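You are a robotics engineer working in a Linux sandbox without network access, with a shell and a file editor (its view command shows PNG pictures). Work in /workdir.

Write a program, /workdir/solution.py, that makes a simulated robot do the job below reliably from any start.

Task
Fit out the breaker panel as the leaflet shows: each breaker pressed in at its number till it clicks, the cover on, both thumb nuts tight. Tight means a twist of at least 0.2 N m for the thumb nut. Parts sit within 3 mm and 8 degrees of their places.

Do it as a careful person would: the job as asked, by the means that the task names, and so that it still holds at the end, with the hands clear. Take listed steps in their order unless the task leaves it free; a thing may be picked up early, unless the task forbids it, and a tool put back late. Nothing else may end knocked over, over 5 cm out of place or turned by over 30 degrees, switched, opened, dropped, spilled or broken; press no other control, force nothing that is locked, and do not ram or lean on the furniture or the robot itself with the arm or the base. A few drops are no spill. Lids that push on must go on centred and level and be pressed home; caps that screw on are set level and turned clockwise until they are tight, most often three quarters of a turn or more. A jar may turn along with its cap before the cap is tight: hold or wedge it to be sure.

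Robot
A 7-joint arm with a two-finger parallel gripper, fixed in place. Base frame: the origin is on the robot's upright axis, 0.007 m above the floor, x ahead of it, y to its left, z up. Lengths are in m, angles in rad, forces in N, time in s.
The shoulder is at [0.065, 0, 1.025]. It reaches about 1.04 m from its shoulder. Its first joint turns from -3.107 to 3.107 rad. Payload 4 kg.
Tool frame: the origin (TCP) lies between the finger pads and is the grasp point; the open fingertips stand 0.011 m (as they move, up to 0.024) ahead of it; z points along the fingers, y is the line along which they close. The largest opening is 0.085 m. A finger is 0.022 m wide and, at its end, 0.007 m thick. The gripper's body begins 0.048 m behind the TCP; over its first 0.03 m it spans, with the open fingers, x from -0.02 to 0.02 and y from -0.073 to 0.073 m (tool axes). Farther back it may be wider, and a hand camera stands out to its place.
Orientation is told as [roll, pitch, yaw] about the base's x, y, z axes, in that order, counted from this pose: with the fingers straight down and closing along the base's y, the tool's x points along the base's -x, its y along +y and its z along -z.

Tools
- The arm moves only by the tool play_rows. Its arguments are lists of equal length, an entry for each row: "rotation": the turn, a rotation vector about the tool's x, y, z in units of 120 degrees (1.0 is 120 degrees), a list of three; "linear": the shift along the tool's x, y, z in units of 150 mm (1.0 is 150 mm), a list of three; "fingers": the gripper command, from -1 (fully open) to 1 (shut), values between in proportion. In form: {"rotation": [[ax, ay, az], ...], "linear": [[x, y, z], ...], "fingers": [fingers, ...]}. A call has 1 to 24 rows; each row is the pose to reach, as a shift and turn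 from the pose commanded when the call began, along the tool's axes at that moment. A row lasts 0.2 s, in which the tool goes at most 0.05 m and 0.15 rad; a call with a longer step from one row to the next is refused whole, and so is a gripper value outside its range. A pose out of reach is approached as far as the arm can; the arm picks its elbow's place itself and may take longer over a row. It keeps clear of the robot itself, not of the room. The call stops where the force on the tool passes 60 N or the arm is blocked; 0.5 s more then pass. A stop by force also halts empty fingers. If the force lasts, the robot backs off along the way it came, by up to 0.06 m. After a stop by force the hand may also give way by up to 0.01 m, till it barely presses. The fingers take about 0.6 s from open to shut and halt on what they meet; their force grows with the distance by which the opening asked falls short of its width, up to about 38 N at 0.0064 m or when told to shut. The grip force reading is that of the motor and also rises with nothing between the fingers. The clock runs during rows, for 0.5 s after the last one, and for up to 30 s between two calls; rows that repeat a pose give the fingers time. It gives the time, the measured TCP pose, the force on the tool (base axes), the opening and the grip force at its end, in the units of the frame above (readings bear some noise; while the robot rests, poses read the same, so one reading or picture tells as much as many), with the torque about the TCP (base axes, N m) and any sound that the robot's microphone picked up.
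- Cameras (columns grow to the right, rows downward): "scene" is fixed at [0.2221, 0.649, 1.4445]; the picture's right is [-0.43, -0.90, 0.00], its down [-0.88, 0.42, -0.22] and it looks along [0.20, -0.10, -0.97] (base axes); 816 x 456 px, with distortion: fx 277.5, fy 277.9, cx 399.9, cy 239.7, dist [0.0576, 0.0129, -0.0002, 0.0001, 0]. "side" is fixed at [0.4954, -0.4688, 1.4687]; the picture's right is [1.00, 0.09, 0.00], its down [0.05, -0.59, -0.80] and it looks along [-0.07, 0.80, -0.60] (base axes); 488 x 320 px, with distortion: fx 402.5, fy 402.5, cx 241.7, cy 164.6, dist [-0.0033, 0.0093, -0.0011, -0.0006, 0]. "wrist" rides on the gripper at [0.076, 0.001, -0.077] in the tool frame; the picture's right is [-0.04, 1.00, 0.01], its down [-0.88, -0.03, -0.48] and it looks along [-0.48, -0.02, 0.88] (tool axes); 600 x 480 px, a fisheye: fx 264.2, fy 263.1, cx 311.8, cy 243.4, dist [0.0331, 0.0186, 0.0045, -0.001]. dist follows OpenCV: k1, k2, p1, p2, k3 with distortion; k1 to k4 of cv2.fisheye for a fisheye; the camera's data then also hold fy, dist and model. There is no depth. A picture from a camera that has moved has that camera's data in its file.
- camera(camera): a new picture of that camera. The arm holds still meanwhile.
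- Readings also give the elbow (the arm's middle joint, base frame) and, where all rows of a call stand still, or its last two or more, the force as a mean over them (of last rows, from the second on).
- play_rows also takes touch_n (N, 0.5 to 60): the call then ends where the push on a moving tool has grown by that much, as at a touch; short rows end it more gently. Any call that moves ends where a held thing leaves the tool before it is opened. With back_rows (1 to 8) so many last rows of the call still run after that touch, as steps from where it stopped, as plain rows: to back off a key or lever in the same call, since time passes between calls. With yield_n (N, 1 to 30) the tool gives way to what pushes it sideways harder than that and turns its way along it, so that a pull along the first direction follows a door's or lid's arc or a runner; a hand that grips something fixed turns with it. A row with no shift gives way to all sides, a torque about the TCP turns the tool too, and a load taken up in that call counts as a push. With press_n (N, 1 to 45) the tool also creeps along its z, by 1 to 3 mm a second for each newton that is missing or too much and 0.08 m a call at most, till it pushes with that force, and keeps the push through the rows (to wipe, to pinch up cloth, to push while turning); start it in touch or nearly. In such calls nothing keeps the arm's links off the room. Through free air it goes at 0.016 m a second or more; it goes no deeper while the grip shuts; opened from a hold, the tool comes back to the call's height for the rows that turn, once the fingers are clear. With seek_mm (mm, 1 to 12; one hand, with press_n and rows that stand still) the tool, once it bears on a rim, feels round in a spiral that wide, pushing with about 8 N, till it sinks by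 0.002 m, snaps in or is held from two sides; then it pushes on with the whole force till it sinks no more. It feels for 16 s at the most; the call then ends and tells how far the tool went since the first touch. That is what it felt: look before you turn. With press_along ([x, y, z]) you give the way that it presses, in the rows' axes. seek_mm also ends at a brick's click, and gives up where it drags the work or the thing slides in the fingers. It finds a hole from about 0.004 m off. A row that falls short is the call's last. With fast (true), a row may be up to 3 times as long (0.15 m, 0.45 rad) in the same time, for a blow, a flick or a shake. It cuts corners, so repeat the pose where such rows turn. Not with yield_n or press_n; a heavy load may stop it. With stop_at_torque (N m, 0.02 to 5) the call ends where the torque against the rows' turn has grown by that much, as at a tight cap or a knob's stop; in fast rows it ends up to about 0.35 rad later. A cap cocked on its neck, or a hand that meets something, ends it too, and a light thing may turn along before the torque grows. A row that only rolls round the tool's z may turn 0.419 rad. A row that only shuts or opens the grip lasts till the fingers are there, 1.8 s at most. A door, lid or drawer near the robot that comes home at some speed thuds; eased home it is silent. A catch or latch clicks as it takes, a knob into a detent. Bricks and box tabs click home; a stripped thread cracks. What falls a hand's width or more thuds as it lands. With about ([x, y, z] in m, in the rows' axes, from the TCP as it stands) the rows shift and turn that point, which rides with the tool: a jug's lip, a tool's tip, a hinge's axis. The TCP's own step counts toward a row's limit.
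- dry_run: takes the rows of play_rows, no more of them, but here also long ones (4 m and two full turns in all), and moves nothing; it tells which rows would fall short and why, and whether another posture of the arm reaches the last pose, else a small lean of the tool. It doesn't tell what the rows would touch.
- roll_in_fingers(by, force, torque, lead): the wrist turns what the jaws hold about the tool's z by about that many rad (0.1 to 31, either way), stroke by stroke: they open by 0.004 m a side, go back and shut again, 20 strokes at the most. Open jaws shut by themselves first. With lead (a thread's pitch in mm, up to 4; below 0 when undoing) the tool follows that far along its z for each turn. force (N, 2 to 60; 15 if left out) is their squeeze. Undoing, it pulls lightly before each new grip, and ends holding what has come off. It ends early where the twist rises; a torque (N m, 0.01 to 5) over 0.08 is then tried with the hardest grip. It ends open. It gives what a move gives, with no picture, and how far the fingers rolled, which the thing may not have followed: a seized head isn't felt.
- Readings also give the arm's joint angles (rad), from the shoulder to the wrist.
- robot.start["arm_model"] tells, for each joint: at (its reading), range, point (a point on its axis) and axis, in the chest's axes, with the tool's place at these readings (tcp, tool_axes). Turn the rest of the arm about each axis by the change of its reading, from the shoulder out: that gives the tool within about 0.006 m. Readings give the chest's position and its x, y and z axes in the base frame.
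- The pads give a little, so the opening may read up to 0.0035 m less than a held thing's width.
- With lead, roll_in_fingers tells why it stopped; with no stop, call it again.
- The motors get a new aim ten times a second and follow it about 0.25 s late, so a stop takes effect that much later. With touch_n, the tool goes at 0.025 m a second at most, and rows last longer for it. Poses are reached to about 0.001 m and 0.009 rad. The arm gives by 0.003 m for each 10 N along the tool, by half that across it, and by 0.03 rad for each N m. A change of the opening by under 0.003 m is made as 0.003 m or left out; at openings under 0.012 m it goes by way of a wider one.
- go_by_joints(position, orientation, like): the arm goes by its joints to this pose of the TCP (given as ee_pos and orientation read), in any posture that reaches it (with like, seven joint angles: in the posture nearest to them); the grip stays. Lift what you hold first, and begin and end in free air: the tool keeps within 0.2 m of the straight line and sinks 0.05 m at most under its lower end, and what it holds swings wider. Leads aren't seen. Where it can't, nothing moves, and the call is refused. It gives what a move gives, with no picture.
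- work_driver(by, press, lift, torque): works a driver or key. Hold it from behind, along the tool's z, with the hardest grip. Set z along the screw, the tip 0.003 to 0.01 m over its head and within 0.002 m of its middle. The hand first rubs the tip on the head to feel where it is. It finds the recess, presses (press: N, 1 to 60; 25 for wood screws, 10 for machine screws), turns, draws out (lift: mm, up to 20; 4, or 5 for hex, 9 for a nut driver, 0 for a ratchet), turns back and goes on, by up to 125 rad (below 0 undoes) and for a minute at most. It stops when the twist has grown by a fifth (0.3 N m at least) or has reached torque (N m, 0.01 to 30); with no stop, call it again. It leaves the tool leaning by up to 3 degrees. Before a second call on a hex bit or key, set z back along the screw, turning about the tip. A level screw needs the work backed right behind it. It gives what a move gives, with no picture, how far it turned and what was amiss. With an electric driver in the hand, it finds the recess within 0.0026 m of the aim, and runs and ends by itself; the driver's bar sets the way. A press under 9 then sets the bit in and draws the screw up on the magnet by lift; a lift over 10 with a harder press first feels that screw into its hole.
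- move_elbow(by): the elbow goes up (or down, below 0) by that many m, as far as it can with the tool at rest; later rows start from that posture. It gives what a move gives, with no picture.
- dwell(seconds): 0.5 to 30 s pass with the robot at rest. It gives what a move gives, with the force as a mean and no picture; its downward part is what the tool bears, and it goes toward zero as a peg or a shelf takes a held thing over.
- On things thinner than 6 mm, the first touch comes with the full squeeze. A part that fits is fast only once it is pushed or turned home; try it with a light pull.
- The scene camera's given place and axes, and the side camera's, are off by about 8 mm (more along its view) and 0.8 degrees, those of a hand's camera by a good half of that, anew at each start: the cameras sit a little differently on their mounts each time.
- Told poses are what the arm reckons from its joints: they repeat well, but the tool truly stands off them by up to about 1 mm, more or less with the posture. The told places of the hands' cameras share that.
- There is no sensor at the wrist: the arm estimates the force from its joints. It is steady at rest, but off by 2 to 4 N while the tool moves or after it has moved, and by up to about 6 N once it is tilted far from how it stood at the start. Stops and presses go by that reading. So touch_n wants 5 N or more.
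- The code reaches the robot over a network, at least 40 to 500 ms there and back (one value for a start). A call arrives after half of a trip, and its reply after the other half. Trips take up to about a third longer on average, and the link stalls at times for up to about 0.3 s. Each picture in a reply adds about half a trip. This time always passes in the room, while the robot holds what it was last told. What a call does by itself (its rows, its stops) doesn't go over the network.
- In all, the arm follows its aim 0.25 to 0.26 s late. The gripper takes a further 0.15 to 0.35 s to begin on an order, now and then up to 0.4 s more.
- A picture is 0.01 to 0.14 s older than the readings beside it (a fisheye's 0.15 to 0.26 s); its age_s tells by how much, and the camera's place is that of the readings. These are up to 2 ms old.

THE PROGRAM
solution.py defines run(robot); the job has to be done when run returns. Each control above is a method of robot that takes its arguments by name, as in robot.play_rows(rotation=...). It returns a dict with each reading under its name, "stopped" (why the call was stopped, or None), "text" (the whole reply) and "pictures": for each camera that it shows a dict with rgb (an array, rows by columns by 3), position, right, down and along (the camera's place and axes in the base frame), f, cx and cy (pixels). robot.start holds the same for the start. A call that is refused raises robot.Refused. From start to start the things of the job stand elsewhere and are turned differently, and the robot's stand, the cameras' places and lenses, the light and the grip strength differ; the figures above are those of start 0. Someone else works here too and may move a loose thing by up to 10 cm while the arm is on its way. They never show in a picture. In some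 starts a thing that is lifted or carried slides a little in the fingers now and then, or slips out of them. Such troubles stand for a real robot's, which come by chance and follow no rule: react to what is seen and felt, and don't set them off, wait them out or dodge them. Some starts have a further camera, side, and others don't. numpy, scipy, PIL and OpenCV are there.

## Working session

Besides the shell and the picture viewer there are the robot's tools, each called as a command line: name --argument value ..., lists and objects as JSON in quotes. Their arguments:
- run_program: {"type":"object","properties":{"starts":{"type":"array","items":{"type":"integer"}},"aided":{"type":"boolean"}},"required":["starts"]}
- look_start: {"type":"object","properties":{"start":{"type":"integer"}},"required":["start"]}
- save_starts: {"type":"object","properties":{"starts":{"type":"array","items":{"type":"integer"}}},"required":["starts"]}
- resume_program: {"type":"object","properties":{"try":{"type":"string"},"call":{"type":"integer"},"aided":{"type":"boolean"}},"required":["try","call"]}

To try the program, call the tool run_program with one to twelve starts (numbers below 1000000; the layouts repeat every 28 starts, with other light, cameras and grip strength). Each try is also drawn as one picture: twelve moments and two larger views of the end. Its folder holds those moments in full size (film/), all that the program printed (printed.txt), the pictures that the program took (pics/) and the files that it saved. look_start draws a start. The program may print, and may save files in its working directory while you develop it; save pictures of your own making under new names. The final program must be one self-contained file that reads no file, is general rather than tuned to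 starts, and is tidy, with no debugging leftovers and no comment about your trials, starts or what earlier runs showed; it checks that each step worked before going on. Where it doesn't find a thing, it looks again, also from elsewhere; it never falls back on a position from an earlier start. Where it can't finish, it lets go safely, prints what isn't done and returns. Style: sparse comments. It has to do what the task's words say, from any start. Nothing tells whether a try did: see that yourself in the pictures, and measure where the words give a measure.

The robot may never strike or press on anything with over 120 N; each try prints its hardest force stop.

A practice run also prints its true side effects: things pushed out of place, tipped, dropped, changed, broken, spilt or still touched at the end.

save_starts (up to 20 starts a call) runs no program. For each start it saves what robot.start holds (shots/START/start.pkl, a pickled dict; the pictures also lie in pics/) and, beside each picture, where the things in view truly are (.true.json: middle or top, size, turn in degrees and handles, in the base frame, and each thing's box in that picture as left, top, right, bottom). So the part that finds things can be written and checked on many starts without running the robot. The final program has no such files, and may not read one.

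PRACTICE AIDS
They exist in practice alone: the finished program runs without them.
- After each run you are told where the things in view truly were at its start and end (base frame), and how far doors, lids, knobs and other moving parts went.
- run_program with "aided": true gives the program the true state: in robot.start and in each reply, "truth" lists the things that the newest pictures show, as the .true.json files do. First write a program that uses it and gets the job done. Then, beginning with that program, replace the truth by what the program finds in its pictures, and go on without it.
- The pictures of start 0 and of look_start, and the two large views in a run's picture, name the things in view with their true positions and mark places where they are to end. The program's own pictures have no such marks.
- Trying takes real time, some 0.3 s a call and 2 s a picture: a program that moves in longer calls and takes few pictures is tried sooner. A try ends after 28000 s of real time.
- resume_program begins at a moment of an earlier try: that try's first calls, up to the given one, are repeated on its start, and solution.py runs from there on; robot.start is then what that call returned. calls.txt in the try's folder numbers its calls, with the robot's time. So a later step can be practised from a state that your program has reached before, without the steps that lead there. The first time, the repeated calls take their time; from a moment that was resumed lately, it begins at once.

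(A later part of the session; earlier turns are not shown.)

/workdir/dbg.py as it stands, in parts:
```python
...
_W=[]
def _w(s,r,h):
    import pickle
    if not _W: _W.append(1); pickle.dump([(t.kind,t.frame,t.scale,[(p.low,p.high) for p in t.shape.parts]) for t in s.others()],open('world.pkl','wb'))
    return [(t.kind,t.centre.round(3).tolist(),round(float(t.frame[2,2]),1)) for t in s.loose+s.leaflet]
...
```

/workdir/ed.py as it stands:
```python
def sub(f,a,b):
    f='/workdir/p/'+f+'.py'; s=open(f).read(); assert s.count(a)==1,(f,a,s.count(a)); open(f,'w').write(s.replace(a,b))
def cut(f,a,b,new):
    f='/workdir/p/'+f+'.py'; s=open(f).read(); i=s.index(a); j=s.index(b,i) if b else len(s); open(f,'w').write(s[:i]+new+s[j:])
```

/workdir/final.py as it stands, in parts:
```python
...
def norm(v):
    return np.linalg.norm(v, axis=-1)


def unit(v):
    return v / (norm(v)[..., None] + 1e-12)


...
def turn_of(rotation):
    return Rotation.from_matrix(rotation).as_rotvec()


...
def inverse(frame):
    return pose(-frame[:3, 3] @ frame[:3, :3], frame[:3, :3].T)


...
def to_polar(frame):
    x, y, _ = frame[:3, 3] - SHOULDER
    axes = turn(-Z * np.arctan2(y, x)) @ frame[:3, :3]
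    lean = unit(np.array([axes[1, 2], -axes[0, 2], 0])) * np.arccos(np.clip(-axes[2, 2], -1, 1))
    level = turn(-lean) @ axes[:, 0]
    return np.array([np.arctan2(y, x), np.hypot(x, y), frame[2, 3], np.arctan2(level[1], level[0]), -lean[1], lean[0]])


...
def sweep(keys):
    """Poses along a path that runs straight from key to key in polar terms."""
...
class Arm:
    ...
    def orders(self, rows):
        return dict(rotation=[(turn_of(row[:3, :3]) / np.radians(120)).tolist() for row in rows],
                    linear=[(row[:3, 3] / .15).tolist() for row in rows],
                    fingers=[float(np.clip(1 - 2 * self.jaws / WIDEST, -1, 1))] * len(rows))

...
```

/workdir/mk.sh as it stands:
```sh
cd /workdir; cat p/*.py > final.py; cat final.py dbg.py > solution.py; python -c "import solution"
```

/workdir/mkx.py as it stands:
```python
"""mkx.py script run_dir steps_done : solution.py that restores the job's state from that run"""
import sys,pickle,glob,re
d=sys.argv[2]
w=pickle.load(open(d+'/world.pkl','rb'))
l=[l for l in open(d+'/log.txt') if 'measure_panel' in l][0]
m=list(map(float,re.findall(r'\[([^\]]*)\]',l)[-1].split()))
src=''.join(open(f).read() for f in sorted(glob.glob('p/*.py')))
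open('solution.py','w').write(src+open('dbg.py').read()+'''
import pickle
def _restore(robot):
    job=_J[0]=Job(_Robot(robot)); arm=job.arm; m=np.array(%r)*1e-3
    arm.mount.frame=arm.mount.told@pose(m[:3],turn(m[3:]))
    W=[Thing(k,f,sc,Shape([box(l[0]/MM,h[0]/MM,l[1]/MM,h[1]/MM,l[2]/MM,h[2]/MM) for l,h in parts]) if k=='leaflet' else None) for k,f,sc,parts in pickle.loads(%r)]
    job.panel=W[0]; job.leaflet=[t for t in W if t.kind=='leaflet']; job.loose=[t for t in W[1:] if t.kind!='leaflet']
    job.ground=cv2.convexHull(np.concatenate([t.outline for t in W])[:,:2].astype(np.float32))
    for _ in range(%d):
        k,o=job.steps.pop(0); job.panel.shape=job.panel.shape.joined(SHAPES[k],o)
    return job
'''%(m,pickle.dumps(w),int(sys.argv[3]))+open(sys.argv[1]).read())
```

run_program --starts '[40,41,42,43,45,47]'

```text
start 40: the program ran to its end; ended at 333 s after 225 calls; force stops 0; side effects: none; picture: runs/018_start40/film.png
truly, at the start (base frame, m): panel cover middle [0.618, 0.288, 0.758], turned 101.0 degrees; forty amp breaker middle [0.268, 0.825, 0.772], turned -70.0 degrees; twenty amp breaker middle [0.064, 0.574, 0.76], turned -111.0 degrees; fifteen amp breaker middle [0.183, 0.685, 0.76], turned 99.0 degrees; thirty amp breaker middle [0.19, 0.872, 0.772], turned -121.0 degrees; twenty amp breaker middle [-0.014, 0.707, 0.76], turned -56.0 degrees; thumb nut middle [0.331, 0.295, 0.756], turned -17.0 degrees; thumb nut middle [0.478, 0.104, 0.756], turned -105.0 degrees
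truly, at the end (base frame, m): panel cover middle [0.618, 0.288, 0.758], turned 101.0 degrees; forty amp breaker middle [0.269, 0.524, 0.792], turned -43.0 degrees; twenty amp breaker middle [0.063, 0.575, 0.782], turned -180.0 degrees; fifteen amp breaker middle [0.183, 0.685, 0.76], turned 99.0 degrees; thirty amp breaker middle [0.429, 0.273, 0.772], turned -68.0 degrees; twenty amp breaker middle [-0.014, 0.707, 0.76], turned -56.0 degrees; thumb nut middle [0.331, 0.295, 0.756], turned -17.0 degrees; thumb nut middle [0.478, 0.104, 0.756], turned -105.0 degrees
Trying again: there is no free way.
Traceback (most recent call last):
  File "solution.py", line 1498, in run
    try: job.run()
         ~~~~~~~^^
  File "solution.py", line 1423, in run
    self.survey(self.clear_hand())
    ~~~~~~~~~~~^^^^^^^^^^^^^^^^^^^
  File "solution.py", line 1465, in g
    o=after(self,r,held,*a)
TypeError: _w() takes 3 positional arguments but 4 were given

LEFT [20, 15, 30, 20, 'cover', 'nut', 'nut'] 378s

start 41: the program ran to its end; ended at 168 s after 123 calls; force stops 0; side effects: none; picture: runs/018_start41/film.png
truly, at the start (base frame, m): panel cover middle [0.655, -0.251, 0.744], turned -36.0 degrees; forty amp breaker middle [0.448, 0.416, 0.758], turned -173.0 degrees; twenty amp breaker middle [0.361, 0.263, 0.746], turned 58.0 degrees; fifteen amp breaker middle [0.357, 0.405, 0.746], turned 126.0 degrees; thirty amp breaker middle [0.534, 0.278, 0.758], turned -19.0 degrees; twenty amp breaker middle [0.398, 0.542, 0.746], turned 106.0 degrees; thumb nut middle [0.396, -0.281, 0.742], turned -173.0 degrees; thumb nut middle [0.385, -0.228, 0.742], turned -51.0 degrees; leaflet middle [0.783, 0.207, 0.872], turned -90.0 degrees
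truly, at the end (base frame, m): panel cover middle [0.655, -0.251, 0.744], turned -36.0 degrees; forty amp breaker middle [0.547, 0.435, 0.768], turned 135.0 degrees; twenty amp breaker middle [0.361, 0.263, 0.746], turned 58.0 degrees; fifteen amp breaker middle [0.357, 0.405, 0.746], turned 126.0 degrees; thirty amp breaker middle [0.534, 0.278, 0.758], turned -19.0 degrees; twenty amp breaker middle [0.398, 0.542, 0.746], turned 106.0 degrees; thumb nut middle [0.396, -0.281, 0.742], turned -173.0 degrees; thumb nut middle [0.385, -0.228, 0.742], turned -51.0 degrees
Trying again: there is no free way.
Traceback (most recent call last):
  File "solution.py", line 1498, in run
    try: job.run()
         ~~~~~~~^^
  File "solution.py", line 1423, in run
    self.survey(self.clear_hand())
    ~~~~~~~~~~~^^^^^^^^^^^^^^^^^^^
  File "solution.py", line 1465, in g
    o=after(self,r,held,*a)
TypeError: _w() takes 3 positional arguments but 4 were given

LEFT [40, 20, 15, 30, 20, 'cover', 'nut', 'nut'] 228s

start 42: the program ran to its end; ended at 262 s after 201 calls; force stops 0; side effects: none; picture: runs/018_start42/film.png
truly, at the start (base frame, m): panel cover middle [0.689, -0.343, 0.74], turned 158.0 degrees; forty amp breaker middle [0.643, 0.335, 0.755], turned 17.0 degrees; twenty amp breaker middle [0.527, 0.284, 0.743], turned -94.0 degrees; fifteen amp breaker middle [0.279, 0.436, 0.743], turned 26.0 degrees; thirty amp breaker middle [0.605, 0.439, 0.755], turned -96.0 degrees; twenty amp breaker middle [0.505, 0.408, 0.743], turned -63.0 degrees; thumb nut middle [0.344, -0.128, 0.738], turned 92.0 degrees; thumb nut middle [0.38, -0.231, 0.738], turned -164.0 degrees; leaflet middle [0.751, 0.072, 0.855], turned -70.0 degrees
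truly, at the end (base frame, m): panel cover middle [0.689, -0.343, 0.74], turned 158.0 degrees; forty amp breaker middle [0.463, 0.107, 0.775], turned -85.0 degrees; twenty amp breaker middle [0.528, 0.284, 0.743], turned -94.0 degrees; fifteen amp breaker middle [0.279, 0.436, 0.743], turned 26.0 degrees; thirty amp breaker middle [0.605, 0.439, 0.755], turned -96.0 degrees; twenty amp breaker middle [0.505, 0.408, 0.743], turned -63.0 degrees; thumb nut middle [0.344, -0.128, 0.738], turned 92.0 degrees; thumb nut middle [0.38, -0.231, 0.738], turned -164.0 degrees
Trying again: there is no free way.
Traceback (most recent call last):
  File "solution.py", line 1498, in run
    try: job.run()
         ~~~~~~~^^
  File "solution.py", line 1423, in run
    self.survey(self.clear_hand())
    ~~~~~~~~~~~^^^^^^^^^^^^^^^^^^^
  File "solution.py", line 1465, in g
    o=after(self,r,held,*a)
TypeError: _w() takes 3 positional arguments but 4 were given

LEFT [20, 15, 30, 20, 'cover', 'nut', 'nut'] 322s

start 43: the program ran to its end; ended at 298 s after 227 calls; force stops 0; side effects: none; picture: runs/018_start43/film.png
truly, at the start (base frame, m): panel cover middle [0.744, 0.267, 0.746], turned -100.0 degrees; forty amp breaker middle [0.216, 0.606, 0.76], turned -80.0 degrees; twenty amp breaker middle [0.155, 0.362, 0.748], turned 18.0 degrees; fifteen amp breaker middle [0.093, 0.463, 0.748], turned 150.0 degrees; thirty amp breaker middle [0.094, 0.716, 0.76], turned 47.0 degrees; twenty amp breaker middle [0.0, 0.55, 0.748], turned 18.0 degrees; thumb nut middle [0.331, 0.26, 0.744], turned 98.0 degrees; thumb nut middle [0.51, 0.078, 0.744], turned -74.0 degrees; leaflet middle [0.494, 0.646, 0.873], turned -53.0 degrees
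truly, at the end (base frame, m): panel cover middle [0.744, 0.267, 0.746], turned -100.0 degrees; forty amp breaker middle [0.304, 0.437, 0.779], turned -41.0 degrees; twenty amp breaker middle [0.331, 0.413, 0.779], turned -41.0 degrees; fifteen amp breaker middle [0.093, 0.443, 0.769], turned 180.0 degrees; thirty amp breaker middle [0.094, 0.716, 0.76], turned 47.0 degrees; twenty amp breaker middle [0.0, 0.55, 0.748], turned 18.0 degrees; thumb nut middle [0.331, 0.26, 0.744], turned 98.0 degrees; thumb nut middle [0.51, 0.078, 0.744], turned -74.0 degrees
Trying again: there is no free way.
Traceback (most recent call last):
  File "solution.py", line 1498, in run
    try: job.run()
         ~~~~~~~^^
  File "solution.py", line 1423, in run
    self.survey(self.clear_hand())
    ~~~~~~~~~~~^^^^^^^^^^^^^^^^^^^
  File "solution.py", line 1465, in g
    o=after(self,r,held,*a)
TypeError: _w() takes 3 positional arguments but 4 were given

LEFT [15, 30, 20, 'cover', 'nut', 'nut'] 355s

start 45: the program ran to its end; ended at 115 s after 64 calls; force stops 0; side effects: none; picture: runs/018_start45/film.png
truly, at the start (base frame, m): panel cover middle [0.672, 0.209, 0.755], turned 93.0 degrees; forty amp breaker middle [0.157, 0.594, 0.77], turned 39.0 degrees; twenty amp breaker middle [0.075, 0.432, 0.757], turned 84.0 degrees; fifteen amp breaker middle [0.015, 0.52, 0.78], turned -43.0 degrees; thirty amp breaker middle [0.132, 0.823, 0.77], turned -51.0 degrees; twenty amp breaker middle [-0.015, 0.721, 0.757], turned 24.0 degrees; thumb nut middle [0.375, 0.143, 0.753], turned 69.0 degrees; thumb nut middle [0.409, 0.053, 0.753], turned 26.0 degrees; leaflet middle [0.46, 0.684, 0.882], turned -58.0 degrees
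truly, at the end (base frame, m): panel cover middle [0.672, 0.209, 0.755], turned 93.0 degrees; forty amp breaker middle [0.117, 0.661, 0.77], turned 41.0 degrees; twenty amp breaker middle [0.075, 0.432, 0.757], turned 84.0 degrees; fifteen amp breaker middle [0.015, 0.52, 0.78], turned -43.0 degrees; thirty amp breaker middle [0.132, 0.823, 0.77], turned -51.0 degrees; twenty amp breaker middle [-0.015, 0.721, 0.757], turned 24.0 degrees; thumb nut middle [0.375, 0.143, 0.753], turned 69.0 degrees; thumb nut middle [0.409, 0.053, 0.753], turned 26.0 degrees
Trying again: the 40 A breaker is not in the fingers as it should be.
Traceback (most recent call last):
  File "solution.py", line 1498, in run
    try: job.run()
         ~~~~~~~^^
  File "solution.py", line 1423, in run
    self.survey(self.clear_hand())
    ~~~~~~~~~~~^^^^^^^^^^^^^^^^^^^
  File "solution.py", line 1465, in g
    o=after(self,r,held,*a)
TypeError: _w() takes 3 positional arguments but 4 were given

LEFT [40, 20, 15, 30, 20, 'cover', 'nut', 'nut'] 162s

start 47: the program ran to its end; ended at 174 s after 98 calls; force stops 0; side effects: none; picture: runs/018_start47/film.png
truly, at the start (base frame, m): panel cover middle [0.61, 0.238, 0.743], turned -36.0 degrees; forty amp breaker middle [0.144, 0.689, 0.758], turned -142.0 degrees; twenty amp breaker middle [0.024, 0.649, 0.746], turned -29.0 degrees; fifteen amp breaker middle [0.103, 0.533, 0.746], turned 37.0 degrees; thirty amp breaker middle [0.247, 0.733, 0.758], turned -31.0 degrees; twenty amp breaker middle [-0.011, 0.73, 0.746], turned 25.0 degrees; thumb nut middle [0.394, 0.284, 0.741], turned 86.0 degrees; thumb nut middle [0.396, 0.192, 0.741], turned -145.0 degrees
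truly, at the end (base frame, m): panel cover middle [0.61, 0.238, 0.743], turned -36.0 degrees; forty amp breaker middle [0.184, 0.629, 0.758], turned -1.0 degrees; twenty amp breaker middle [0.024, 0.649, 0.746], turned -29.0 degrees; fifteen amp breaker middle [0.103, 0.533, 0.746], turned 37.0 degrees; thirty amp breaker middle [0.247, 0.733, 0.758], turned -31.0 degrees; twenty amp breaker middle [-0.011, 0.73, 0.746], turned 25.0 degrees; thumb nut middle [0.394, 0.284, 0.741], turned 86.0 degrees; thumb nut middle [0.396, 0.192, 0.741], turned -145.0 degrees
Trying again: there is no free way.
Traceback (most recent call last):
  File "solution.py", line 1498, in run
    try: job.run()
         ~~~~~~~^^
  File "solution.py", line 1423, in run
    self.survey(self.clear_hand())
    ~~~~~~~~~~~^^^^^^^^^^^^^^^^^^^
  File "solution.py", line 1465, in g
    o=after(self,r,held,*a)
TypeError: _w() takes 3 positional arguments but 4 were given

LEFT [40, 20, 15, 30, 20, 'cover', 'nut', 'nut'] 225s
```

```bash
cd /workdir && sed -i 's/def _w(s,r,h):/def _w(s,r,h,*a):/' dbg.py; for s in 40 41 42 43 45 47; do echo == $s; grep -E 'measure_panel|find' runs/018_start$s/log.txt | cut -c1-230; tail -n 9 runs/018_start$s/log.txt | grep -v -E 'find' | cut -c1-200; done
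```

```text
== 40
#25 t42 measure_panel [0.3139 0.4832 0.7471] -0.7404 0.9684 0.84 [-1.4 0.5 3.3 4.1 -1.6 -4.6] 5s
#37 t62 find 6 [cover 0.94 20 0.9 20 0.89 30 0.86 15 0.85 nut 0.83 nut 0.83 40 0.8] 14s
#225 t332 find 6 [cover 0.95 20 0.92 30 0.85 20 0.84 nut 0.83 nut 0.82 15 0.81] 10s
#173 t258 close_look 20 [0.86 0.8] [ 0.5 -0.8 0.6 -0. -0. -0. ] 
#181 t270 pick 0.0407 0.92 [-0.4 0.2 0.2 12.1 6.4 -1.2] [ 1. 1.5 -1.3 0.7 0.7 1.7 1.9] 
#184 t274 remeasure [0.9 0.91 0.9] [ 0.1 0.1 -0.1 -5.5 -15. 12.9] 
#189 t281 plan 20 c0.3 w0.041 o0.063 [1.57 0.57 0.81 1.58 0. 0. ] -> None 
#192 t284 close_look 20 [0.94 0.83] [ 0.2 -0.1 0.1 0. 0. 8.1] 
#200 t297 pick 0.0407 0.92 [-0.4 -0.3 -0. -1.4 -4. -3.4] [ 1.1 1. -1. 1.3 0.9 1.3 1. ] 
#201 t297 allows [ 1.12 0.55 0.91 -1.86 0. 0. ] 
#202 t297 allows [ 1.12 0.55 0.91 -1.86 0. 0. ] 
== 41
#25 t39 measure_panel [0.4707 0.0948 0.7347] -1.6384 0.9603 0.72 [-4.5 0.3 2.9 -1. 1.2 -5.1] 5s
#37 t55 find 6 [20 0.88 cover 0.87 30 0.83 15 0.83 20 0.8 40 0.79 nut 0.79 nut 0.77 40 0.46] 15s
#123 t168 find 6 [cover 0.9 20 0.86 15 0.84 30 0.83 20 0.81 40 0.79 nut 0.79 nut 0.79] 13s
#68 t97 close_look 40 [0.88 0.68] [ 0.7 -0.2 -0.2 7.3 0. 0. ] 
#76 t108 pick 0.0403 0.66 [ 0.2 -0.9 0.6 -17.9 -4.3 5.5] [ 0.3 1.3 -0.6 0.7 -0. 1.3 -1.3] 
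#79 t111 remeasure [0.91 0.89 0.84] [ 0.3 0.5 0.4 13.3 4.3 -0.5] 
#85 t116 plan 40 c0.5 w0.040 o0.062 [0.73 0.65 0.8 1.63 0. 0. ] -> None 
#90 t125 close_look 40 [0.91 0.7] [-0.8 -0.2 -0.1 0. 0. 0.4] 
#98 t135 pick 0.0403 0.87 [0.4 0.2 0.1 0.6 0. 1. ] [ 0.5 1.1 -0.8 0.9 0.7 1.3 1.3] 
#99 t135 allows [ 0.35 0.44 0.9 -1.99 -0. 0. ] 
#100 t135 allows [ 0.35 0.44 0.9 -1.99 -0. 0. ] 
== 42
#25 t40 measure_panel [0.4698 0.0448 0.7287] -1.482 0.9877 0.75 [-6. -1.5 4.8 -9.1 5.4 -0.2] 5s
#37 t56 find 6 [30 0.97 20 0.95 20 0.95 cover 0.91 40 0.85 nut 0.84 nut 0.83] 16s
#50 t87 find 12 [30 0.97 20 0.95 20 0.95 cover 0.91 40 0.85 nut 0.84 nut 0.83] 
#71 t114 find 6 [30 0.97 20 0.95 20 0.95 cover 0.91 40 0.85 nut 0.84 nut 0.83] 
#83 t131 find 18 [30 0.97 20 0.95 20 0.95 15 0.95 cover 0.91 40 0.85 nut 0.84 nut 0.83] 
#201 t262 find 6 [15 0.96 30 0.89 20 0.88 20 0.88 cover 0.85 nut 0.83 nut 0.79] 10s
#164 t222 allows [ 0.62 0.51 0.8 1.74 0.16 -0.93] 
#165 t222 allows [ 0.62 0.51 0.8 1.74 0.16 -0.93] 
#166 t222 allows [ 0.62 0.51 0.8 1.74 0.16 -0.93] 
#169 t222 plan 20 c1.7 w0.041 o0.063 [ 0.59 0.57 0.76 -2.23 -0.38 -0.5 ] -> 1 [ 0.82 0.4 0.8 1.93 0.33 -0.88] 
#172 t226 close_look 20 [0.89 0.8] [ 0.2 -0.7 -2.2 -0.6 0. -0. ] 
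#178 t235 pick 0.0413 0.92 [-0.1 -0.3 -0.4 2.1 -0.3 0.5] [ 1.1 1.4 1.1 0.7 -0.5 1.7 -2.1] 
#179 t235 allows [ 0.81 0.4 0.83 1.93 0.34 -0.88] 
#180 t235 allows [ 0.81 0.4 0.83 1.93 0.34 -0.88] 
== 43
#25 t40 measure_panel [0.3485 0.3987 0.7357] -0.7137 0.9432 0.79 [-0.3 -4.3 2. 0.6 -1.6 7.4] 5s
#37 t57 find 6 [cover 0.94 15 0.91 20 0.9 20 0.88 40 0.87 nut 0.85 nut 0.84 30 0.83] 15s
#227 t297 find 6 [cover 0.93 20 0.88 30 0.85 nut 0.85 nut 0.83 15 0.82] 10s
#175 t229 close_look 15 [0.9 0.82] [ 0.5 -1.1 0.6 -0.7 0. -0. ] 
#183 t240 pick 0.0397 0.92 [-0.3 0.5 -0.4 8.9 -0.4 -5.4] [ 0.4 1.1 -1.1 1.9 0.6 0.5 1.1] 
#186 t245 remeasure [0.93 0.93 0.92] [ -0.2 -0. -0.2 -2. -10.6 5.2] 
#191 t250 plan 15 c0.3 w0.040 o0.062 [1.5 0.44 0.8 1.64 0. 0. ] -> None 
#194 t254 close_look 15 [0.92 0.82] [-1.2 -0.7 0.1 0. 0. -2.9] 
#202 t265 pick 0.0397 0.89 [ 0.1 -0.1 0.4 -1.8 -5.1 -12.4] [ 1. 0.7 -0.7 1.8 0.6 0.9 1.1] 
#203 t265 allows [ 0.94 0.49 0.9 -1.64 0. 0. ] 
#204 t265 allows [ 0.94 0.49 0.9 -1.64 0. 0. ] 
== 45
#25 t42 measure_panel [0.3011 0.4017 0.743] -0.7489 1.016 0.79 [ 1.8 3.3 -2. -0.7 10.5 -1.4] 5s
#37 t60 find 6 [cover 0.94 20 0.92 20 0.92 30 0.92 40 0.87 15 0.86 nut 0.85 nut 0.83] 17s
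#64 t114 find 6 [cover 0.96 20 0.93 30 0.92 20 0.91 40 0.87 15 0.86 nut 0.85 nut 0.85] 15s
#25 t42 measure_panel [0.3011 0.4017 0.743] -0.7489 1.016 0.79 [ 1.8 3.3 -2. -0.7 10.5 -1.4] 5s
#37 t60 survey [40 [0.157 0.595 0.768] 0.0 20 [0.075 0.433 0.755] 0.0 20 [-0.016 0.722 0.755] 0.0 15 [0.014 0.52 0.778] 1.0 30 [0.131 0.825 0.768] 0.0 cover [0.672 0.209 0.752] 1.0 nut [0.41 0.052 0.7
#39 t60 plan 40 c0.9 w0.043 o0.065 [ 1.45 0.58 0.78 -0.76 0.46 -0.43] -> 1 [ 1.44 0.62 0.81 1.7 0.12 -0.93] 
#42 t82 close_look 40 [0.89 0.69] [ 0.2 -0.4 0.1 1. 0. 0. ] 
#48 SETBACK in pick: the 40 A breaker is not in the fingers as it should be
== 47
#25 t46 measure_panel [0.3235 0.4394 0.7326] -0.8486 0.9865 0.72 [-0.1 -1.7 -4.1 0.9 0.7 -4.6] 5s
#37 t66 find 6 [cover 0.93 20 0.92 40 0.91 15 0.9 20 0.9 30 0.9 nut 0.87 nut 0.86] 20s
#98 t174 find 6 [20 0.93 15 0.91 40 0.91 20 0.91 cover 0.91 30 0.9 nut 0.87 nut 0.86 20 0.59] 17s
#42 t92 close_look 40 [0.93 0.75] [ 0.3 -0. 0. -4.1 0. -0. ] 
#50 t105 pick 0.0418 0.88 [-0.4 1. 0.5 20.5 0.4 1.7] [ 1.3 1.3 -0.5 0.4 0.5 1.5 -0.9] 
#53 t111 remeasure [0.92 0.92 0.9] [ 1.5 0.2 1. 4.5 -3.8 -3. ] 
#60 t117 plan 40 c1.1 w0.041 o0.063 [ 1.43 0.64 0.77 -1.43 0.11 -0.78] -> 1 [ 1.39 0.64 0.8 1.75 0.14 -0.77] 
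#65 t127 close_look 40 [0.91 0.8] [ 0.2 -0.2 -0.4 -13.6 -0. -0. ] 
#73 t140 pick 0.041 0.92 [-0.2 0.4 -0.8 2.8 -3.8 -4.2] [ 1.8 1.2 0.1 1. 0.8 1.3 -2.1] 
#75 t140 allows [ 1.39 0.64 0.83 1.75 0.15 -0.78] 
#76 t140 allows [ 1.39 0.64 0.83 1.75 0.15 -0.78] 
```

```bash
cd /workdir && sed -n 198,204p runs/018_start40/calls.txt | cut -c1-200; grep -n -B3 -A3 'call 48\|^48' runs/018_start45/calls.txt | cut -c1-200; cat > x1.py <<'E'
def run(robot):
    job=_restore(robot); arm=job.arm; arm.jaws=0
    a=to_polar(arm.frame); print(a)
    path=sweep([a,np.r_[a[:2],.9,a[3:]],np.array([1.12,.55,.91,-1.86,0,0])])
    def dry(path,unwrap):
        rows=[inverse(arm.aim)@f for f in path]
        o=arm.orders(rows)
        if unwrap:
            prev=np.zeros(3); out=[]
            for r in o['rotation']:
                r=np.array(r); prev=min((r+3*k*unit(r) for k in (-1,0,1)),key=lambda v:norm(v-prev)); out.append(prev.tolist())
            o['rotation']=out
        try: print(len(rows),robot.dry_run(**o)['text'][:400])
        except Exception as e: print(len(rows),'REFUSED',e)
    for u in (0,1): dry(path[::2],u)
E
python mkx.py x1.py runs/018_start40 1
```

```text
198 294.7 s play_rows
199 294.9 s camera
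200 296.7 s play_rows
201 296.9 s dry_run
202 297.2 s dry_run
203 298.4 s play_rows
204 299.7 s play_rows
45-45 86.5 s play_rows
46-46 87.6 s play_rows
47-47 90.0 s play_rows
48:48 91.9 s play_rows
49-49 93.0 s play_rows
50-50 94.5 s play_rows
51-51 94.7 s dry_run
```

resume_program --try "018_start40" --call 200

```text
start 40: the program ran to its end; ended at 298 s after 3 calls; force stops 0; side effects: panel breaker2 is still touched; picture: runs/019_start40/film.png
truly, at the start (base frame, m): panel cover middle [0.618, 0.288, 0.758], turned 101.0 degrees; forty amp breaker middle [0.268, 0.825, 0.772], turned -70.0 degrees; twenty amp breaker middle [0.064, 0.574, 0.76], turned -111.0 degrees; fifteen amp breaker middle [0.183, 0.685, 0.76], turned 99.0 degrees; thirty amp breaker middle [0.19, 0.872, 0.772], turned -121.0 degrees; twenty amp breaker middle [-0.014, 0.707, 0.76], turned -56.0 degrees; thumb nut middle [0.331, 0.295, 0.756], turned -17.0 degrees; thumb nut middle [0.478, 0.104, 0.756], turned -105.0 degrees
truly, at the end (base frame, m): panel cover middle [0.618, 0.288, 0.758], turned 101.0 degrees; forty amp breaker middle [0.269, 0.524, 0.792], turned -43.0 degrees; twenty amp breaker middle [0.063, 0.574, 0.812], turned -180.0 degrees; fifteen amp breaker middle [0.183, 0.685, 0.76], turned 99.0 degrees; thirty amp breaker middle [0.429, 0.273, 0.772], turned -68.0 degrees; twenty amp breaker middle [-0.014, 0.707, 0.76], turned -56.0 degrees; thumb nut middle [0.331, 0.295, 0.756], turned -17.0 degrees; thumb nut middle [0.478, 0.104, 0.756], turned -105.0 degrees
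[ 1.566  0.574  0.845  1.584 -0.     0.002]
17 would fall short: row 15, 16, 17 (row 15: joint 6, 7 at its end (1 is at the shoulder); short by 0.003 m and 1.082 rad; another posture of the arm reaches the last pose)
17 every row is in reach
```

```bash
cd /workdir && python - <<'E'
from ed import *
sub('d_arm',"""        return dict(rotation=[(turn_of(row[:3, :3]) / np.radians(120)).tolist() for row in rows],
""","""        spins = [np.zeros(3)]
        for row in rows:
            spin = turn_of(row[:3, :3])
            spins.append(spin + 2 * np.pi * unit(spin) * round((spins[-1] - spin) @ unit(spin) / (2 * np.pi)))
        return dict(rotation=(spins[1:] / np.radians(120)).tolist(),
""")
E
sh mk.sh; python -c "
import numpy as np; print(([np.zeros(3),np.ones(3)][1:]/np.radians(120)).tolist())"
```

```text
[[0.47746482927568606, 0.47746482927568606, 0.47746482927568606]]
```

run_program --starts '[40,41,42,43,45,47,48,49]'

```text
start 40: the program ran to its end; ended at 1157 s after 680 calls; force stops 0; side effects: none; picture: runs/020_start40/film.png
truly, at the start (base frame, m): panel cover middle [0.618, 0.288, 0.758], turned 101.0 degrees; forty amp breaker middle [0.268, 0.825, 0.772], turned -70.0 degrees; twenty amp breaker middle [0.064, 0.574, 0.76], turned -111.0 degrees; fifteen amp breaker middle [0.183, 0.685, 0.76], turned 99.0 degrees; thirty amp breaker middle [0.19, 0.872, 0.772], turned -121.0 degrees; twenty amp breaker middle [-0.014, 0.707, 0.76], turned -56.0 degrees; thumb nut middle [0.331, 0.295, 0.756], turned -17.0 degrees; thumb nut middle [0.478, 0.104, 0.756], turned -105.0 degrees
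truly, at the end (base frame, m): panel cover middle [0.314, 0.483, 0.812], turned -43.0 degrees; forty amp breaker middle [0.269, 0.524, 0.792], turned -43.0 degrees; twenty amp breaker middle [0.297, 0.5, 0.792], turned -43.0 degrees; fifteen amp breaker middle [0.315, 0.483, 0.792], turned -42.0 degrees; thirty amp breaker middle [0.342, 0.458, 0.792], turned -43.0 degrees; twenty amp breaker middle [0.369, 0.433, 0.792], turned -43.0 degrees; thumb nut middle [0.244, 0.574, 0.812], turned 158.0 degrees; thumb nut middle [0.411, 0.421, 0.812], turned -63.0 degrees; leaflet middle [0.541, 0.691, 0.875], turned -42.0 degrees
LEFT [] 1200s

start 41: the program ran to its end; ended at 924 s after 614 calls; force stops 0; side effects: none; picture: runs/020_start41/film.png
truly, at the start (base frame, m): panel cover middle [0.655, -0.251, 0.744], turned -36.0 degrees; forty amp breaker middle [0.448, 0.416, 0.758], turned -173.0 degrees; twenty amp breaker middle [0.361, 0.263, 0.746], turned 58.0 degrees; fifteen amp breaker middle [0.357, 0.405, 0.746], turned 126.0 degrees; thirty amp breaker middle [0.534, 0.278, 0.758], turned -19.0 degrees; twenty amp breaker middle [0.398, 0.542, 0.746], turned 106.0 degrees; thumb nut middle [0.396, -0.281, 0.742], turned -173.0 degrees; thumb nut middle [0.385, -0.228, 0.742], turned -51.0 degrees; leaflet middle [0.783, 0.207, 0.872], turned -90.0 degrees
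truly, at the end (base frame, m): panel cover middle [0.47, 0.095, 0.798], turned -94.0 degrees; forty amp breaker middle [0.475, 0.156, 0.778], turned -94.0 degrees; twenty amp breaker middle [0.473, 0.119, 0.778], turned -94.0 degrees; fifteen amp breaker middle [0.471, 0.095, 0.778], turned -94.0 degrees; thirty amp breaker middle [0.469, 0.058, 0.778], turned -94.0 degrees; twenty amp breaker middle [0.466, 0.022, 0.778], turned -94.0 degrees; thumb nut middle [0.483, -0.019, 0.798], turned 118.0 degrees; thumb nut middle [0.498, 0.206, 0.798], turned 64.0 degrees; leaflet middle [0.783, 0.207, 0.872], turned -90.0 degrees
LEFT [] 1000s

start 42: the program ran to its end; ended at 1104 s after 728 calls; force stops 0; side effects: none; picture: runs/020_start42/film.png
truly, at the start (base frame, m): panel cover middle [0.689, -0.343, 0.74], turned 158.0 degrees; forty amp breaker middle [0.643, 0.335, 0.755], turned 17.0 degrees; twenty amp breaker middle [0.527, 0.284, 0.743], turned -94.0 degrees; fifteen amp breaker middle [0.279, 0.436, 0.743], turned 26.0 degrees; thirty amp breaker middle [0.605, 0.439, 0.755], turned -96.0 degrees; twenty amp breaker middle [0.505, 0.408, 0.743], turned -63.0 degrees; thumb nut middle [0.344, -0.128, 0.738], turned 92.0 degrees; thumb nut middle [0.38, -0.231, 0.738], turned -164.0 degrees; leaflet middle [0.751, 0.072, 0.855], turned -70.0 degrees
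truly, at the end (base frame, m): panel cover middle [0.469, 0.045, 0.795], turned -85.0 degrees; forty amp breaker middle [0.463, 0.107, 0.775], turned -85.0 degrees; twenty amp breaker middle [0.467, 0.07, 0.775], turned -85.0 degrees; fifteen amp breaker middle [0.469, 0.045, 0.775], turned -85.0 degrees; thirty amp breaker middle [0.472, 0.008, 0.775], turned -84.0 degrees; twenty amp breaker middle [0.475, -0.03, 0.775], turned -85.0 degrees; thumb nut middle [0.478, 0.162, 0.795], turned -160.0 degrees; thumb nut middle [0.499, -0.068, 0.795], turned 149.0 degrees; leaflet middle [0.751, 0.072, 0.855], turned -70.0 degrees
Trying again: the nut is not in the fingers as it should be.
LEFT [] 1139s

start 43: the program ran to its end; ended at 871 s after 549 calls; force stops 0; side effects: none; picture: runs/020_start43/film.png
truly, at the start (base frame, m): panel cover middle [0.744, 0.267, 0.746], turned -100.0 degrees; forty amp breaker middle [0.216, 0.606, 0.76], turned -80.0 degrees; twenty amp breaker middle [0.155, 0.362, 0.748], turned 18.0 degrees; fifteen amp breaker middle [0.093, 0.463, 0.748], turned 150.0 degrees; thirty amp breaker middle [0.094, 0.716, 0.76], turned 47.0 degrees; twenty amp breaker middle [0.0, 0.55, 0.748], turned 18.0 degrees; thumb nut middle [0.331, 0.26, 0.744], turned 98.0 degrees; thumb nut middle [0.51, 0.078, 0.744], turned -74.0 degrees; leaflet middle [0.494, 0.646, 0.873], turned -53.0 degrees
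truly, at the end (base frame, m): panel cover middle [0.349, 0.397, 0.798], turned -41.0 degrees; forty amp breaker middle [0.304, 0.437, 0.779], turned -41.0 degrees; twenty amp breaker middle [0.331, 0.413, 0.779], turned -41.0 degrees; fifteen amp breaker middle [0.349, 0.398, 0.779], turned -41.0 degrees; thirty amp breaker middle [0.376, 0.374, 0.779], turned -41.0 degrees; twenty amp breaker middle [0.403, 0.351, 0.779], turned -41.0 degrees; thumb nut middle [0.278, 0.484, 0.798], turned -29.0 degrees; thumb nut middle [0.444, 0.34, 0.798], turned 13.0 degrees; leaflet middle [0.494, 0.646, 0.873], turned -53.0 degrees
LEFT [] 953s

start 45: the program ran to its end; ended at 1017 s after 643 calls; force stops 0; side effects: none; picture: runs/020_start45/film.png
truly, at the start (base frame, m): panel cover middle [0.672, 0.209, 0.755], turned 93.0 degrees; forty amp breaker middle [0.157, 0.594, 0.77], turned 39.0 degrees; twenty amp breaker middle [0.075, 0.432, 0.757], turned 84.0 degrees; fifteen amp breaker middle [0.015, 0.52, 0.78], turned -43.0 degrees; thirty amp breaker middle [0.132, 0.823, 0.77], turned -51.0 degrees; twenty amp breaker middle [-0.015, 0.721, 0.757], turned 24.0 degrees; thumb nut middle [0.375, 0.143, 0.753], turned 69.0 degrees; thumb nut middle [0.409, 0.053, 0.753], turned 26.0 degrees; leaflet middle [0.46, 0.684, 0.882], turned -58.0 degrees
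truly, at the end (base frame, m): panel cover middle [0.301, 0.402, 0.811], turned -43.0 degrees; forty amp breaker middle [0.254, 0.445, 0.79], turned -43.0 degrees; twenty amp breaker middle [0.358, 0.349, 0.79], turned -43.0 degrees; fifteen amp breaker middle [0.301, 0.401, 0.79], turned -43.0 degrees; thirty amp breaker middle [0.329, 0.375, 0.79], turned -44.0 degrees; twenty amp breaker middle [0.282, 0.419, 0.79], turned -43.0 degrees; thumb nut middle [0.228, 0.497, 0.811], turned 121.0 degrees; thumb nut middle [0.402, 0.335, 0.811], turned -99.0 degrees; leaflet middle [0.46, 0.684, 0.882], turned -58.0 degrees
Trying again: the part slipped out of the fingers.
Trying again: the part slipped out of the fingers.
Trying again: the part slipped out of the fingers.
LEFT [] 1082s

start 47: the program ran to its end; ended at 378 s after 193 calls; force stops 0; side effects: none; picture: runs/020_start47/film.png
truly, at the start (base frame, m): panel cover middle [0.61, 0.238, 0.743], turned -36.0 degrees; forty amp breaker middle [0.144, 0.689, 0.758], turned -142.0 degrees; twenty amp breaker middle [0.024, 0.649, 0.746], turned -29.0 degrees; fifteen amp breaker middle [0.103, 0.533, 0.746], turned 37.0 degrees; thirty amp breaker middle [0.247, 0.733, 0.758], turned -31.0 degrees; twenty amp breaker middle [-0.011, 0.73, 0.746], turned 25.0 degrees; thumb nut middle [0.394, 0.284, 0.741], turned 86.0 degrees; thumb nut middle [0.396, 0.192, 0.741], turned -145.0 degrees
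truly, at the end (base frame, m): panel cover middle [0.61, 0.238, 0.743], turned -36.0 degrees; forty amp breaker middle [0.378, 0.385, 0.779], turned 63.0 degrees; twenty amp breaker middle [0.024, 0.649, 0.746], turned -29.0 degrees; fifteen amp breaker middle [0.103, 0.533, 0.746], turned 37.0 degrees; thirty amp breaker middle [0.247, 0.733, 0.758], turned -31.0 degrees; twenty amp breaker middle [-0.011, 0.73, 0.746], turned 25.0 degrees; thumb nut middle [0.394, 0.284, 0.741], turned 86.0 degrees; thumb nut middle [0.396, 0.192, 0.741], turned -145.0 degrees; leaflet middle [0.565, 0.617, 0.877], turned -50.0 degrees
Trying again: the part slipped out of the fingers.
Trying again: the 40 A breaker is not where it was.
Trying again: the fingers met something beside the 40 A breaker.
LEFT [40, 20, 15, 30, 20, 'cover', 'nut', 'nut'] 419s

start 48: the program ran to its end; ended at 1234 s after 707 calls; force stops 0; side effects: none; picture: runs/020_start48/film.png
truly, at the start (base frame, m): panel cover middle [0.264, -0.686, 0.757], turned 42.0 degrees; forty amp breaker middle [0.713, -0.271, 0.772], turned 161.0 degrees; twenty amp breaker middle [0.57, -0.165, 0.76], turned 19.0 degrees; fifteen amp breaker middle [0.78, -0.059, 0.76], turned -8.0 degrees; thirty amp breaker middle [0.89, -0.223, 0.772], turned 14.0 degrees; twenty amp breaker middle [0.713, -0.112, 0.76], turned 177.0 degrees; thumb nut middle [0.342, -0.454, 0.755], turned -29.0 degrees; thumb nut middle [0.116, -0.635, 0.755], turned 173.0 degrees
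truly, at the end (base frame, m): panel cover middle [0.498, -0.385, 0.813], turned -141.0 degrees; forty amp breaker middle [0.546, -0.346, 0.793], turned -141.0 degrees; twenty amp breaker middle [0.438, -0.434, 0.793], turned -141.0 degrees; fifteen amp breaker middle [0.497, -0.386, 0.793], turned -141.0 degrees; thirty amp breaker middle [0.467, -0.41, 0.793], turned -141.0 degrees; twenty amp breaker middle [0.516, -0.37, 0.793], turned -141.0 degrees; thumb nut middle [0.6, -0.328, 0.813], turned 160.0 degrees; thumb nut middle [0.418, -0.475, 0.813], turned 130.0 degrees
Trying again: the part slipped out of the fingers.
Trying again: the 30 A breaker is not where it was.
LEFT [] 1273s

start 49: the program ran to its end; ended at 906 s after 604 calls; force stops 0; side effects: none; picture: runs/020_start49/film.png
truly, at the start (base frame, m): panel cover middle [0.519, -0.338, 0.758], turned -91.0 degrees; forty amp breaker middle [0.494, 0.455, 0.772], turned -24.0 degrees; twenty amp breaker middle [0.356, 0.284, 0.76], turned 131.0 degrees; fifteen amp breaker middle [0.508, 0.341, 0.782], turned -110.0 degrees; thirty amp breaker middle [0.458, 0.255, 0.772], turned -46.0 degrees; twenty amp breaker middle [0.366, 0.421, 0.76], turned 119.0 degrees; thumb nut middle [0.36, -0.205, 0.756], turned 139.0 degrees; thumb nut middle [0.274, -0.36, 0.756], turned 89.0 degrees; leaflet middle [0.688, 0.074, 0.883], turned -92.0 degrees
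truly, at the end (base frame, m): panel cover middle [0.471, 0.035, 0.812], turned -92.0 degrees; forty amp breaker middle [0.473, 0.095, 0.792], turned -93.0 degrees; twenty amp breaker middle [0.471, 0.059, 0.792], turned -92.0 degrees; fifteen amp breaker middle [0.47, 0.035, 0.792], turned -92.0 degrees; thirty amp breaker middle [0.469, -0.002, 0.792], turned -93.0 degrees; twenty amp breaker middle [0.468, -0.039, 0.792], turned -92.0 degrees; thumb nut middle [0.494, 0.146, 0.812], turned -80.0 degrees; thumb nut middle [0.485, -0.078, 0.812], turned 36.0 degrees; leaflet middle [0.688, 0.074, 0.883], turned -92.0 degrees
Trying again: the part slipped out of the fingers.
Trying again: the part slipped out of the fingers.
LEFT [] 984s
```

```bash
cd /workdir; tail -n 32 runs/020_start47/log.txt | cut -c1-260; for s in 42 45 48 49; do echo == $s; grep -B2 -A1 -E 'left the tool|SETBACK' runs/020_start$s/log.txt | cut -c1-200; done
```

```text
#25 t45 measure_panel [0.3235 0.4393 0.7328] -0.8487 0.9858 0.71 [-0.1 -1.5 -4.1 1.2 0.5 -4.5] 4s
#37 t65 find 6 [20 0.93 15 0.91 40 0.91 20 0.91 30 0.91 cover 0.86 nut 0.85 nut 0.83] 15s
#37 t65 survey [40 [0.144 0.689 0.757] 0.0 20 [0.024 0.649 0.744] 0.0 20 [-0.011 0.73 0.744] 0.0 15 [0.103 0.533 0.744] 0.0 30 [0.246 0.733 0.757] 0.0 cover [0.61 0.238 0.742] 1.0 nut [0.396 0.192 0.741] 1.0 nut [0.394 0.284 0.741] 1.0 leaflet [0.556 0.604 0.8
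#39 t65 plan 40 c3.0 w0.041 o0.063 [ 1.43 0.71 0.77 -0.76 0. 0. ] -> 0 [1.41 0.64 0.77 1.73 0. 0. ] 
#42 t87 close_look 40 [0.93 0.78] [ 0.2 -0.1 -0.2 -5.9 -0. -0. ] 
#50 t99 pick 0.041 0.83 [-0.8 0.3 0.8 5.1 4.1 -1.8] [ 1.3 1.3 -0.5 0.5 0.5 1.4 -0.9] 
#53 t105 remeasure [0.91 0.91 0.89] [ 1.2 0.1 0.8 5.7 -2.6 -2.1] 
#60 t111 plan 40 c1.1 w0.041 o0.063 [ 1.43 0.64 0.77 -1.43 0.11 -0.78] -> 1 [ 1.39 0.64 0.8 1.75 0.14 -0.77] 
#65 t122 close_look 40 [0.9 0.81] [ 0.1 -0.3 -0.4 -7.1 -0. -0. ] 
#73 t134 pick 0.0418 0.92 [ 1. 0.3 -0.6 1.2 -7. -6. ] [ 1.8 1.2 0. 1. 0.8 1.3 -2.1] 
#78 t142 remeasure [0.92 0.92 0.92] [-0.2 0. 0.1 -2.2 6.2 6.2] 
#83 t149 plan 40 c0.5 w0.041 o0.063 [1.38 0.64 0.8 1.77 0. 0. ] -> None 
#86 t152 close_look 40 [0.95 0.75] [ 0.5 -0.4 0.1 0. 0. 5. ] 
#94 t164 pick 0.0418 0.92 [ 0.8 -0.1 -0.6 -1.4 -1.4 13.9] [ 1.1 1.1 -0.8 1. 0.7 1.3 1.4] 
 #98 play_rows {stopped: stopped in row 9: the held thing left the tool; the commanded pose is now the measured one ee_pos: [0.2783 0.4957 0.9015] contact_force: [-1.6 1.1 -0.4] opening: 0.031}
#114 t195 find 6 [cover 0.92 20 0.91 20 0.9 30 0.9 15 0.89 nut 0.87 nut 0.87] 16s
#134 t240 find 6 [cover 0.92 20 0.91 20 0.9 30 0.9 15 0.89 nut 0.87 nut 0.87 40 0.65] 20s
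#134 t240 survey [40 [0.347 0.404 0.783] -0.1 20 [0.024 0.649 0.745] 0.0 20 [-0.011 0.729 0.744] 0.0 15 [0.103 0.533 0.744] 0.0 30 [0.246 0.733 0.757] 0.0 cover [0.61 0.238 0.742] 1.0 nut [0.395 0.192 0.741] 1.0 nut [0.394 0.284 0.74] 1.0 leaflet [0.556 0.604 
#141 t240 plan 40 c3.2 w0.041 o0.055 [ 0.89 0.49 0.8 -1.37 0.26 0.46] -> 0 [ 1.44 0.64 0.77 2.09 0.18 -0.31] 
#146 SETBACK in close_look: the 40 A breaker is not where it was
#146 SETBACK in pick: the 40 A breaker is not where it was
#161 t293 find 6 [20 0.93 cover 0.92 15 0.91 20 0.9 30 0.9 nut 0.87 nut 0.86 20 0.59] 18s
#181 t341 find 6 [20 0.93 cover 0.92 15 0.91 20 0.9 30 0.9 nut 0.87 nut 0.86 40 0.74 20 0.59] 20s
#181 t341 survey [40 [0.377 0.386 0.78] 0.1 20 [0.024 0.649 0.744] 0.0 20 [-0.011 0.73 0.744] 0.0 15 [0.103 0.533 0.744] 0.0 30 [0.246 0.732 0.757] 0.0 cover [0.61 0.238 0.742] 1.0 nut [0.396 0.191 0.74] 1.0 nut [0.394 0.284 0.741] 1.0 leaflet [0.556 0.604 0.8
#182 t341 plan 40 c3.2 w0.041 o0.055 [ 0.94 0.49 0.79 1.57 0.34 -0.4 ] -> 0 [ 1.34 0.64 0.77 1.8 0.11 -0.49] 
#185 t365 close_look 40 [0.77 0.6] [ 0. -0.1 0.6 10.7 3.7 -0.9] 
 #190 play_rows {stopped: "stopped in row 1: the force on the tool changed by as much as was asked; the commanded pose now lies on the rows line as far along as the tool got" ee_pos: [0.3426 0.4001 0.8192] contact_force: [0.2 0.6 -0.4] opening: 0.0554}
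#190 SETBACK in pick: the fingers met something beside the 40 A breaker
== 42
#570 t814 plan nut c0.4 w0.026 o0.048 [-0.63 0.4 0.76 -0.17 0. 0. ] -> None 
#575 t822 close_look nut [0.89 0.78] [-0.1 0.6 0.1 0. 0. 27.3] 
#581 SETBACK in pick: the nut is not in the fingers as it should be
#597 t850 find 6 [nut 0.81] 
== 45
#98 t148 plan 20 c2.0 w0.043 o0.065 [ 1.54 0.41 0.77 -0.08 -0. -0. ] -> 0 [ 1.49 0.62 0.77 0.87 -0. 0. ] 
#101 t154 close_look 20 [0.96 0.89] [ 0.7 -0. 0.6 0.8 0. 0. ] 
 #109 play_rows {stopped: stopped in row 4: the held thing left the tool; the commanded pose is now the measured one ee_pos: [0.0727 0.4105 0.7998] contact_force: [-0.2 1.4 -1.7] opening: 0.0292}
#109 SETBACK in pick: the part slipped out of the fingers
#125 t189 find 6 [cover 0.95 20 0.91 30 0.91 20 0.89 nut 0.86 15 0.85 nut 0.85] 9s
--
#373 t512 plan cover c0.3 w0.012 o0.034 [0.35 0.6 0.77 1.27 0. 0. ] -> None 
#376 t518 close_look cover [0.87 0.95] [-0.2 -0.1 0.6 0. 0. 0. ] 
 #384 play_rows {stopped: stopped in row 4: the held thing left the tool; the commanded pose is now the measured one ee_pos: [0.6238 0.2063 0.802] contact_force: [0.3 -0.9 -1.0] opening: 0.0}
#384 SETBACK in pick: the part slipped out of the fingers
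#401 t553 find 6 [cover 0.96 nut 0.86 nut 0.84] 7s
--
#524 t792 close_look nut [0.86 0.79] [ -0.4 0.5 0.1 0. 0. -63.1] 
#532 t803 pick 0.0272 0.77 [-0. -0.4 -0.3 -0. 5.4 2.1] [-0.7 1.2 -1.5 2.1 1.3 1.3 -1.4] 
 #534 play_rows {stopped: stopped in row 10: the held thing left the tool; the commanded pose is now the measured one ee_pos: [0.4283 0.2311 0.8757] contact_force: [1.0 -0.8 -1.8] opening: 0.0 heard: 
#550 t825 find 6 [nut 0.85] 
== 48
#152 t247 close_look 20 [0.92 0.81] [ 0.3 0.7 -1.3 -0.5 0. -0. ] 
#160 t259 pick 0.0421 0.75 [ 1. 0.8 0.4 0.4 -1.5 -5. ] [ 2.6 -1.1 2.1 1.9 1.7 1.5 0.7] 
 #162 play_rows {stopped: stopped in row 4: the held thing left the tool; the commanded pose is now the measured one ee_pos: [0.582 -0.1192 0.8441] contact_force: [1.3 -0.8 -0.5] opening: 0.0277}
#179 t290 find 6 [cover 0.93 20 0.9 20 0.87 nut 0.84 15 0.83 nut 0.82 30 0.79] 10s
--
#348 t539 remeasure [0.18 0.36 0.06] [ 5.5 -2.8 2.3 -31.8 64.7 -1.3] TAKEN [ 15.6 -10.5 2.5 15.7 2.1 -2. ] 
#353 t546 plan 30 c0.3 w0.042 o0.064 [-0.19 0.67 0.82 1.76 0. 0. ] -> None 
#356 SETBACK in close_look: the 30 A breaker is not where it was
#356 SETBACK in pick: the 30 A breaker is not where it was
#372 t578 find 6 [cover 0.92 20 0.89 nut 0.84 nut 0.83 30 0.81 20 0.67] 9s
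== 49
#236 t300 close_look 30 [0.91 0.73] [ 0.5 0.4 0.4 0. 0. -0.3] 
#244 t310 pick 0.0403 0.89 [ 0.4 -0.5 0.4 -7.1 -0. 8. ] [ 0.3 0.7 -0.5 1.7 0.4 0.9 -1.4] 
 #246 play_rows {stopped: stopped in row 9: the held thing left the tool; the commanded pose is now the measured one ee_pos: [0.4798 0.0816 0.9119] contact_force: [-0.9 -0.5 0.5] opening: 0.0}
#262 t332 find 6 [cover 0.94 20 0.91 nut 0.87 30 0.85 nut 0.84] 8s
--
#479 t687 close_look nut [0.87 0.75] [ 0.1 0.9 0.1 0. 0. -48.1] 
#487 t698 pick 0.0252 0.77 [ 0.3 -0.4 -0.5 -2.5 -2.4 -5.7] [-1.8 1.4 -1.6 1.9 1.4 1.5 -0.9] 
 #489 play_rows {stopped: stopped in row 7: the held thing left the tool; the commanded pose is now the measured one ee_pos: [0.3713 -0.2864 0.8759] contact_force: [-1.2 -1.3 0.0] opening: 0.0 heard: 
#505 t718 find 6 [nut 0.84] 
```

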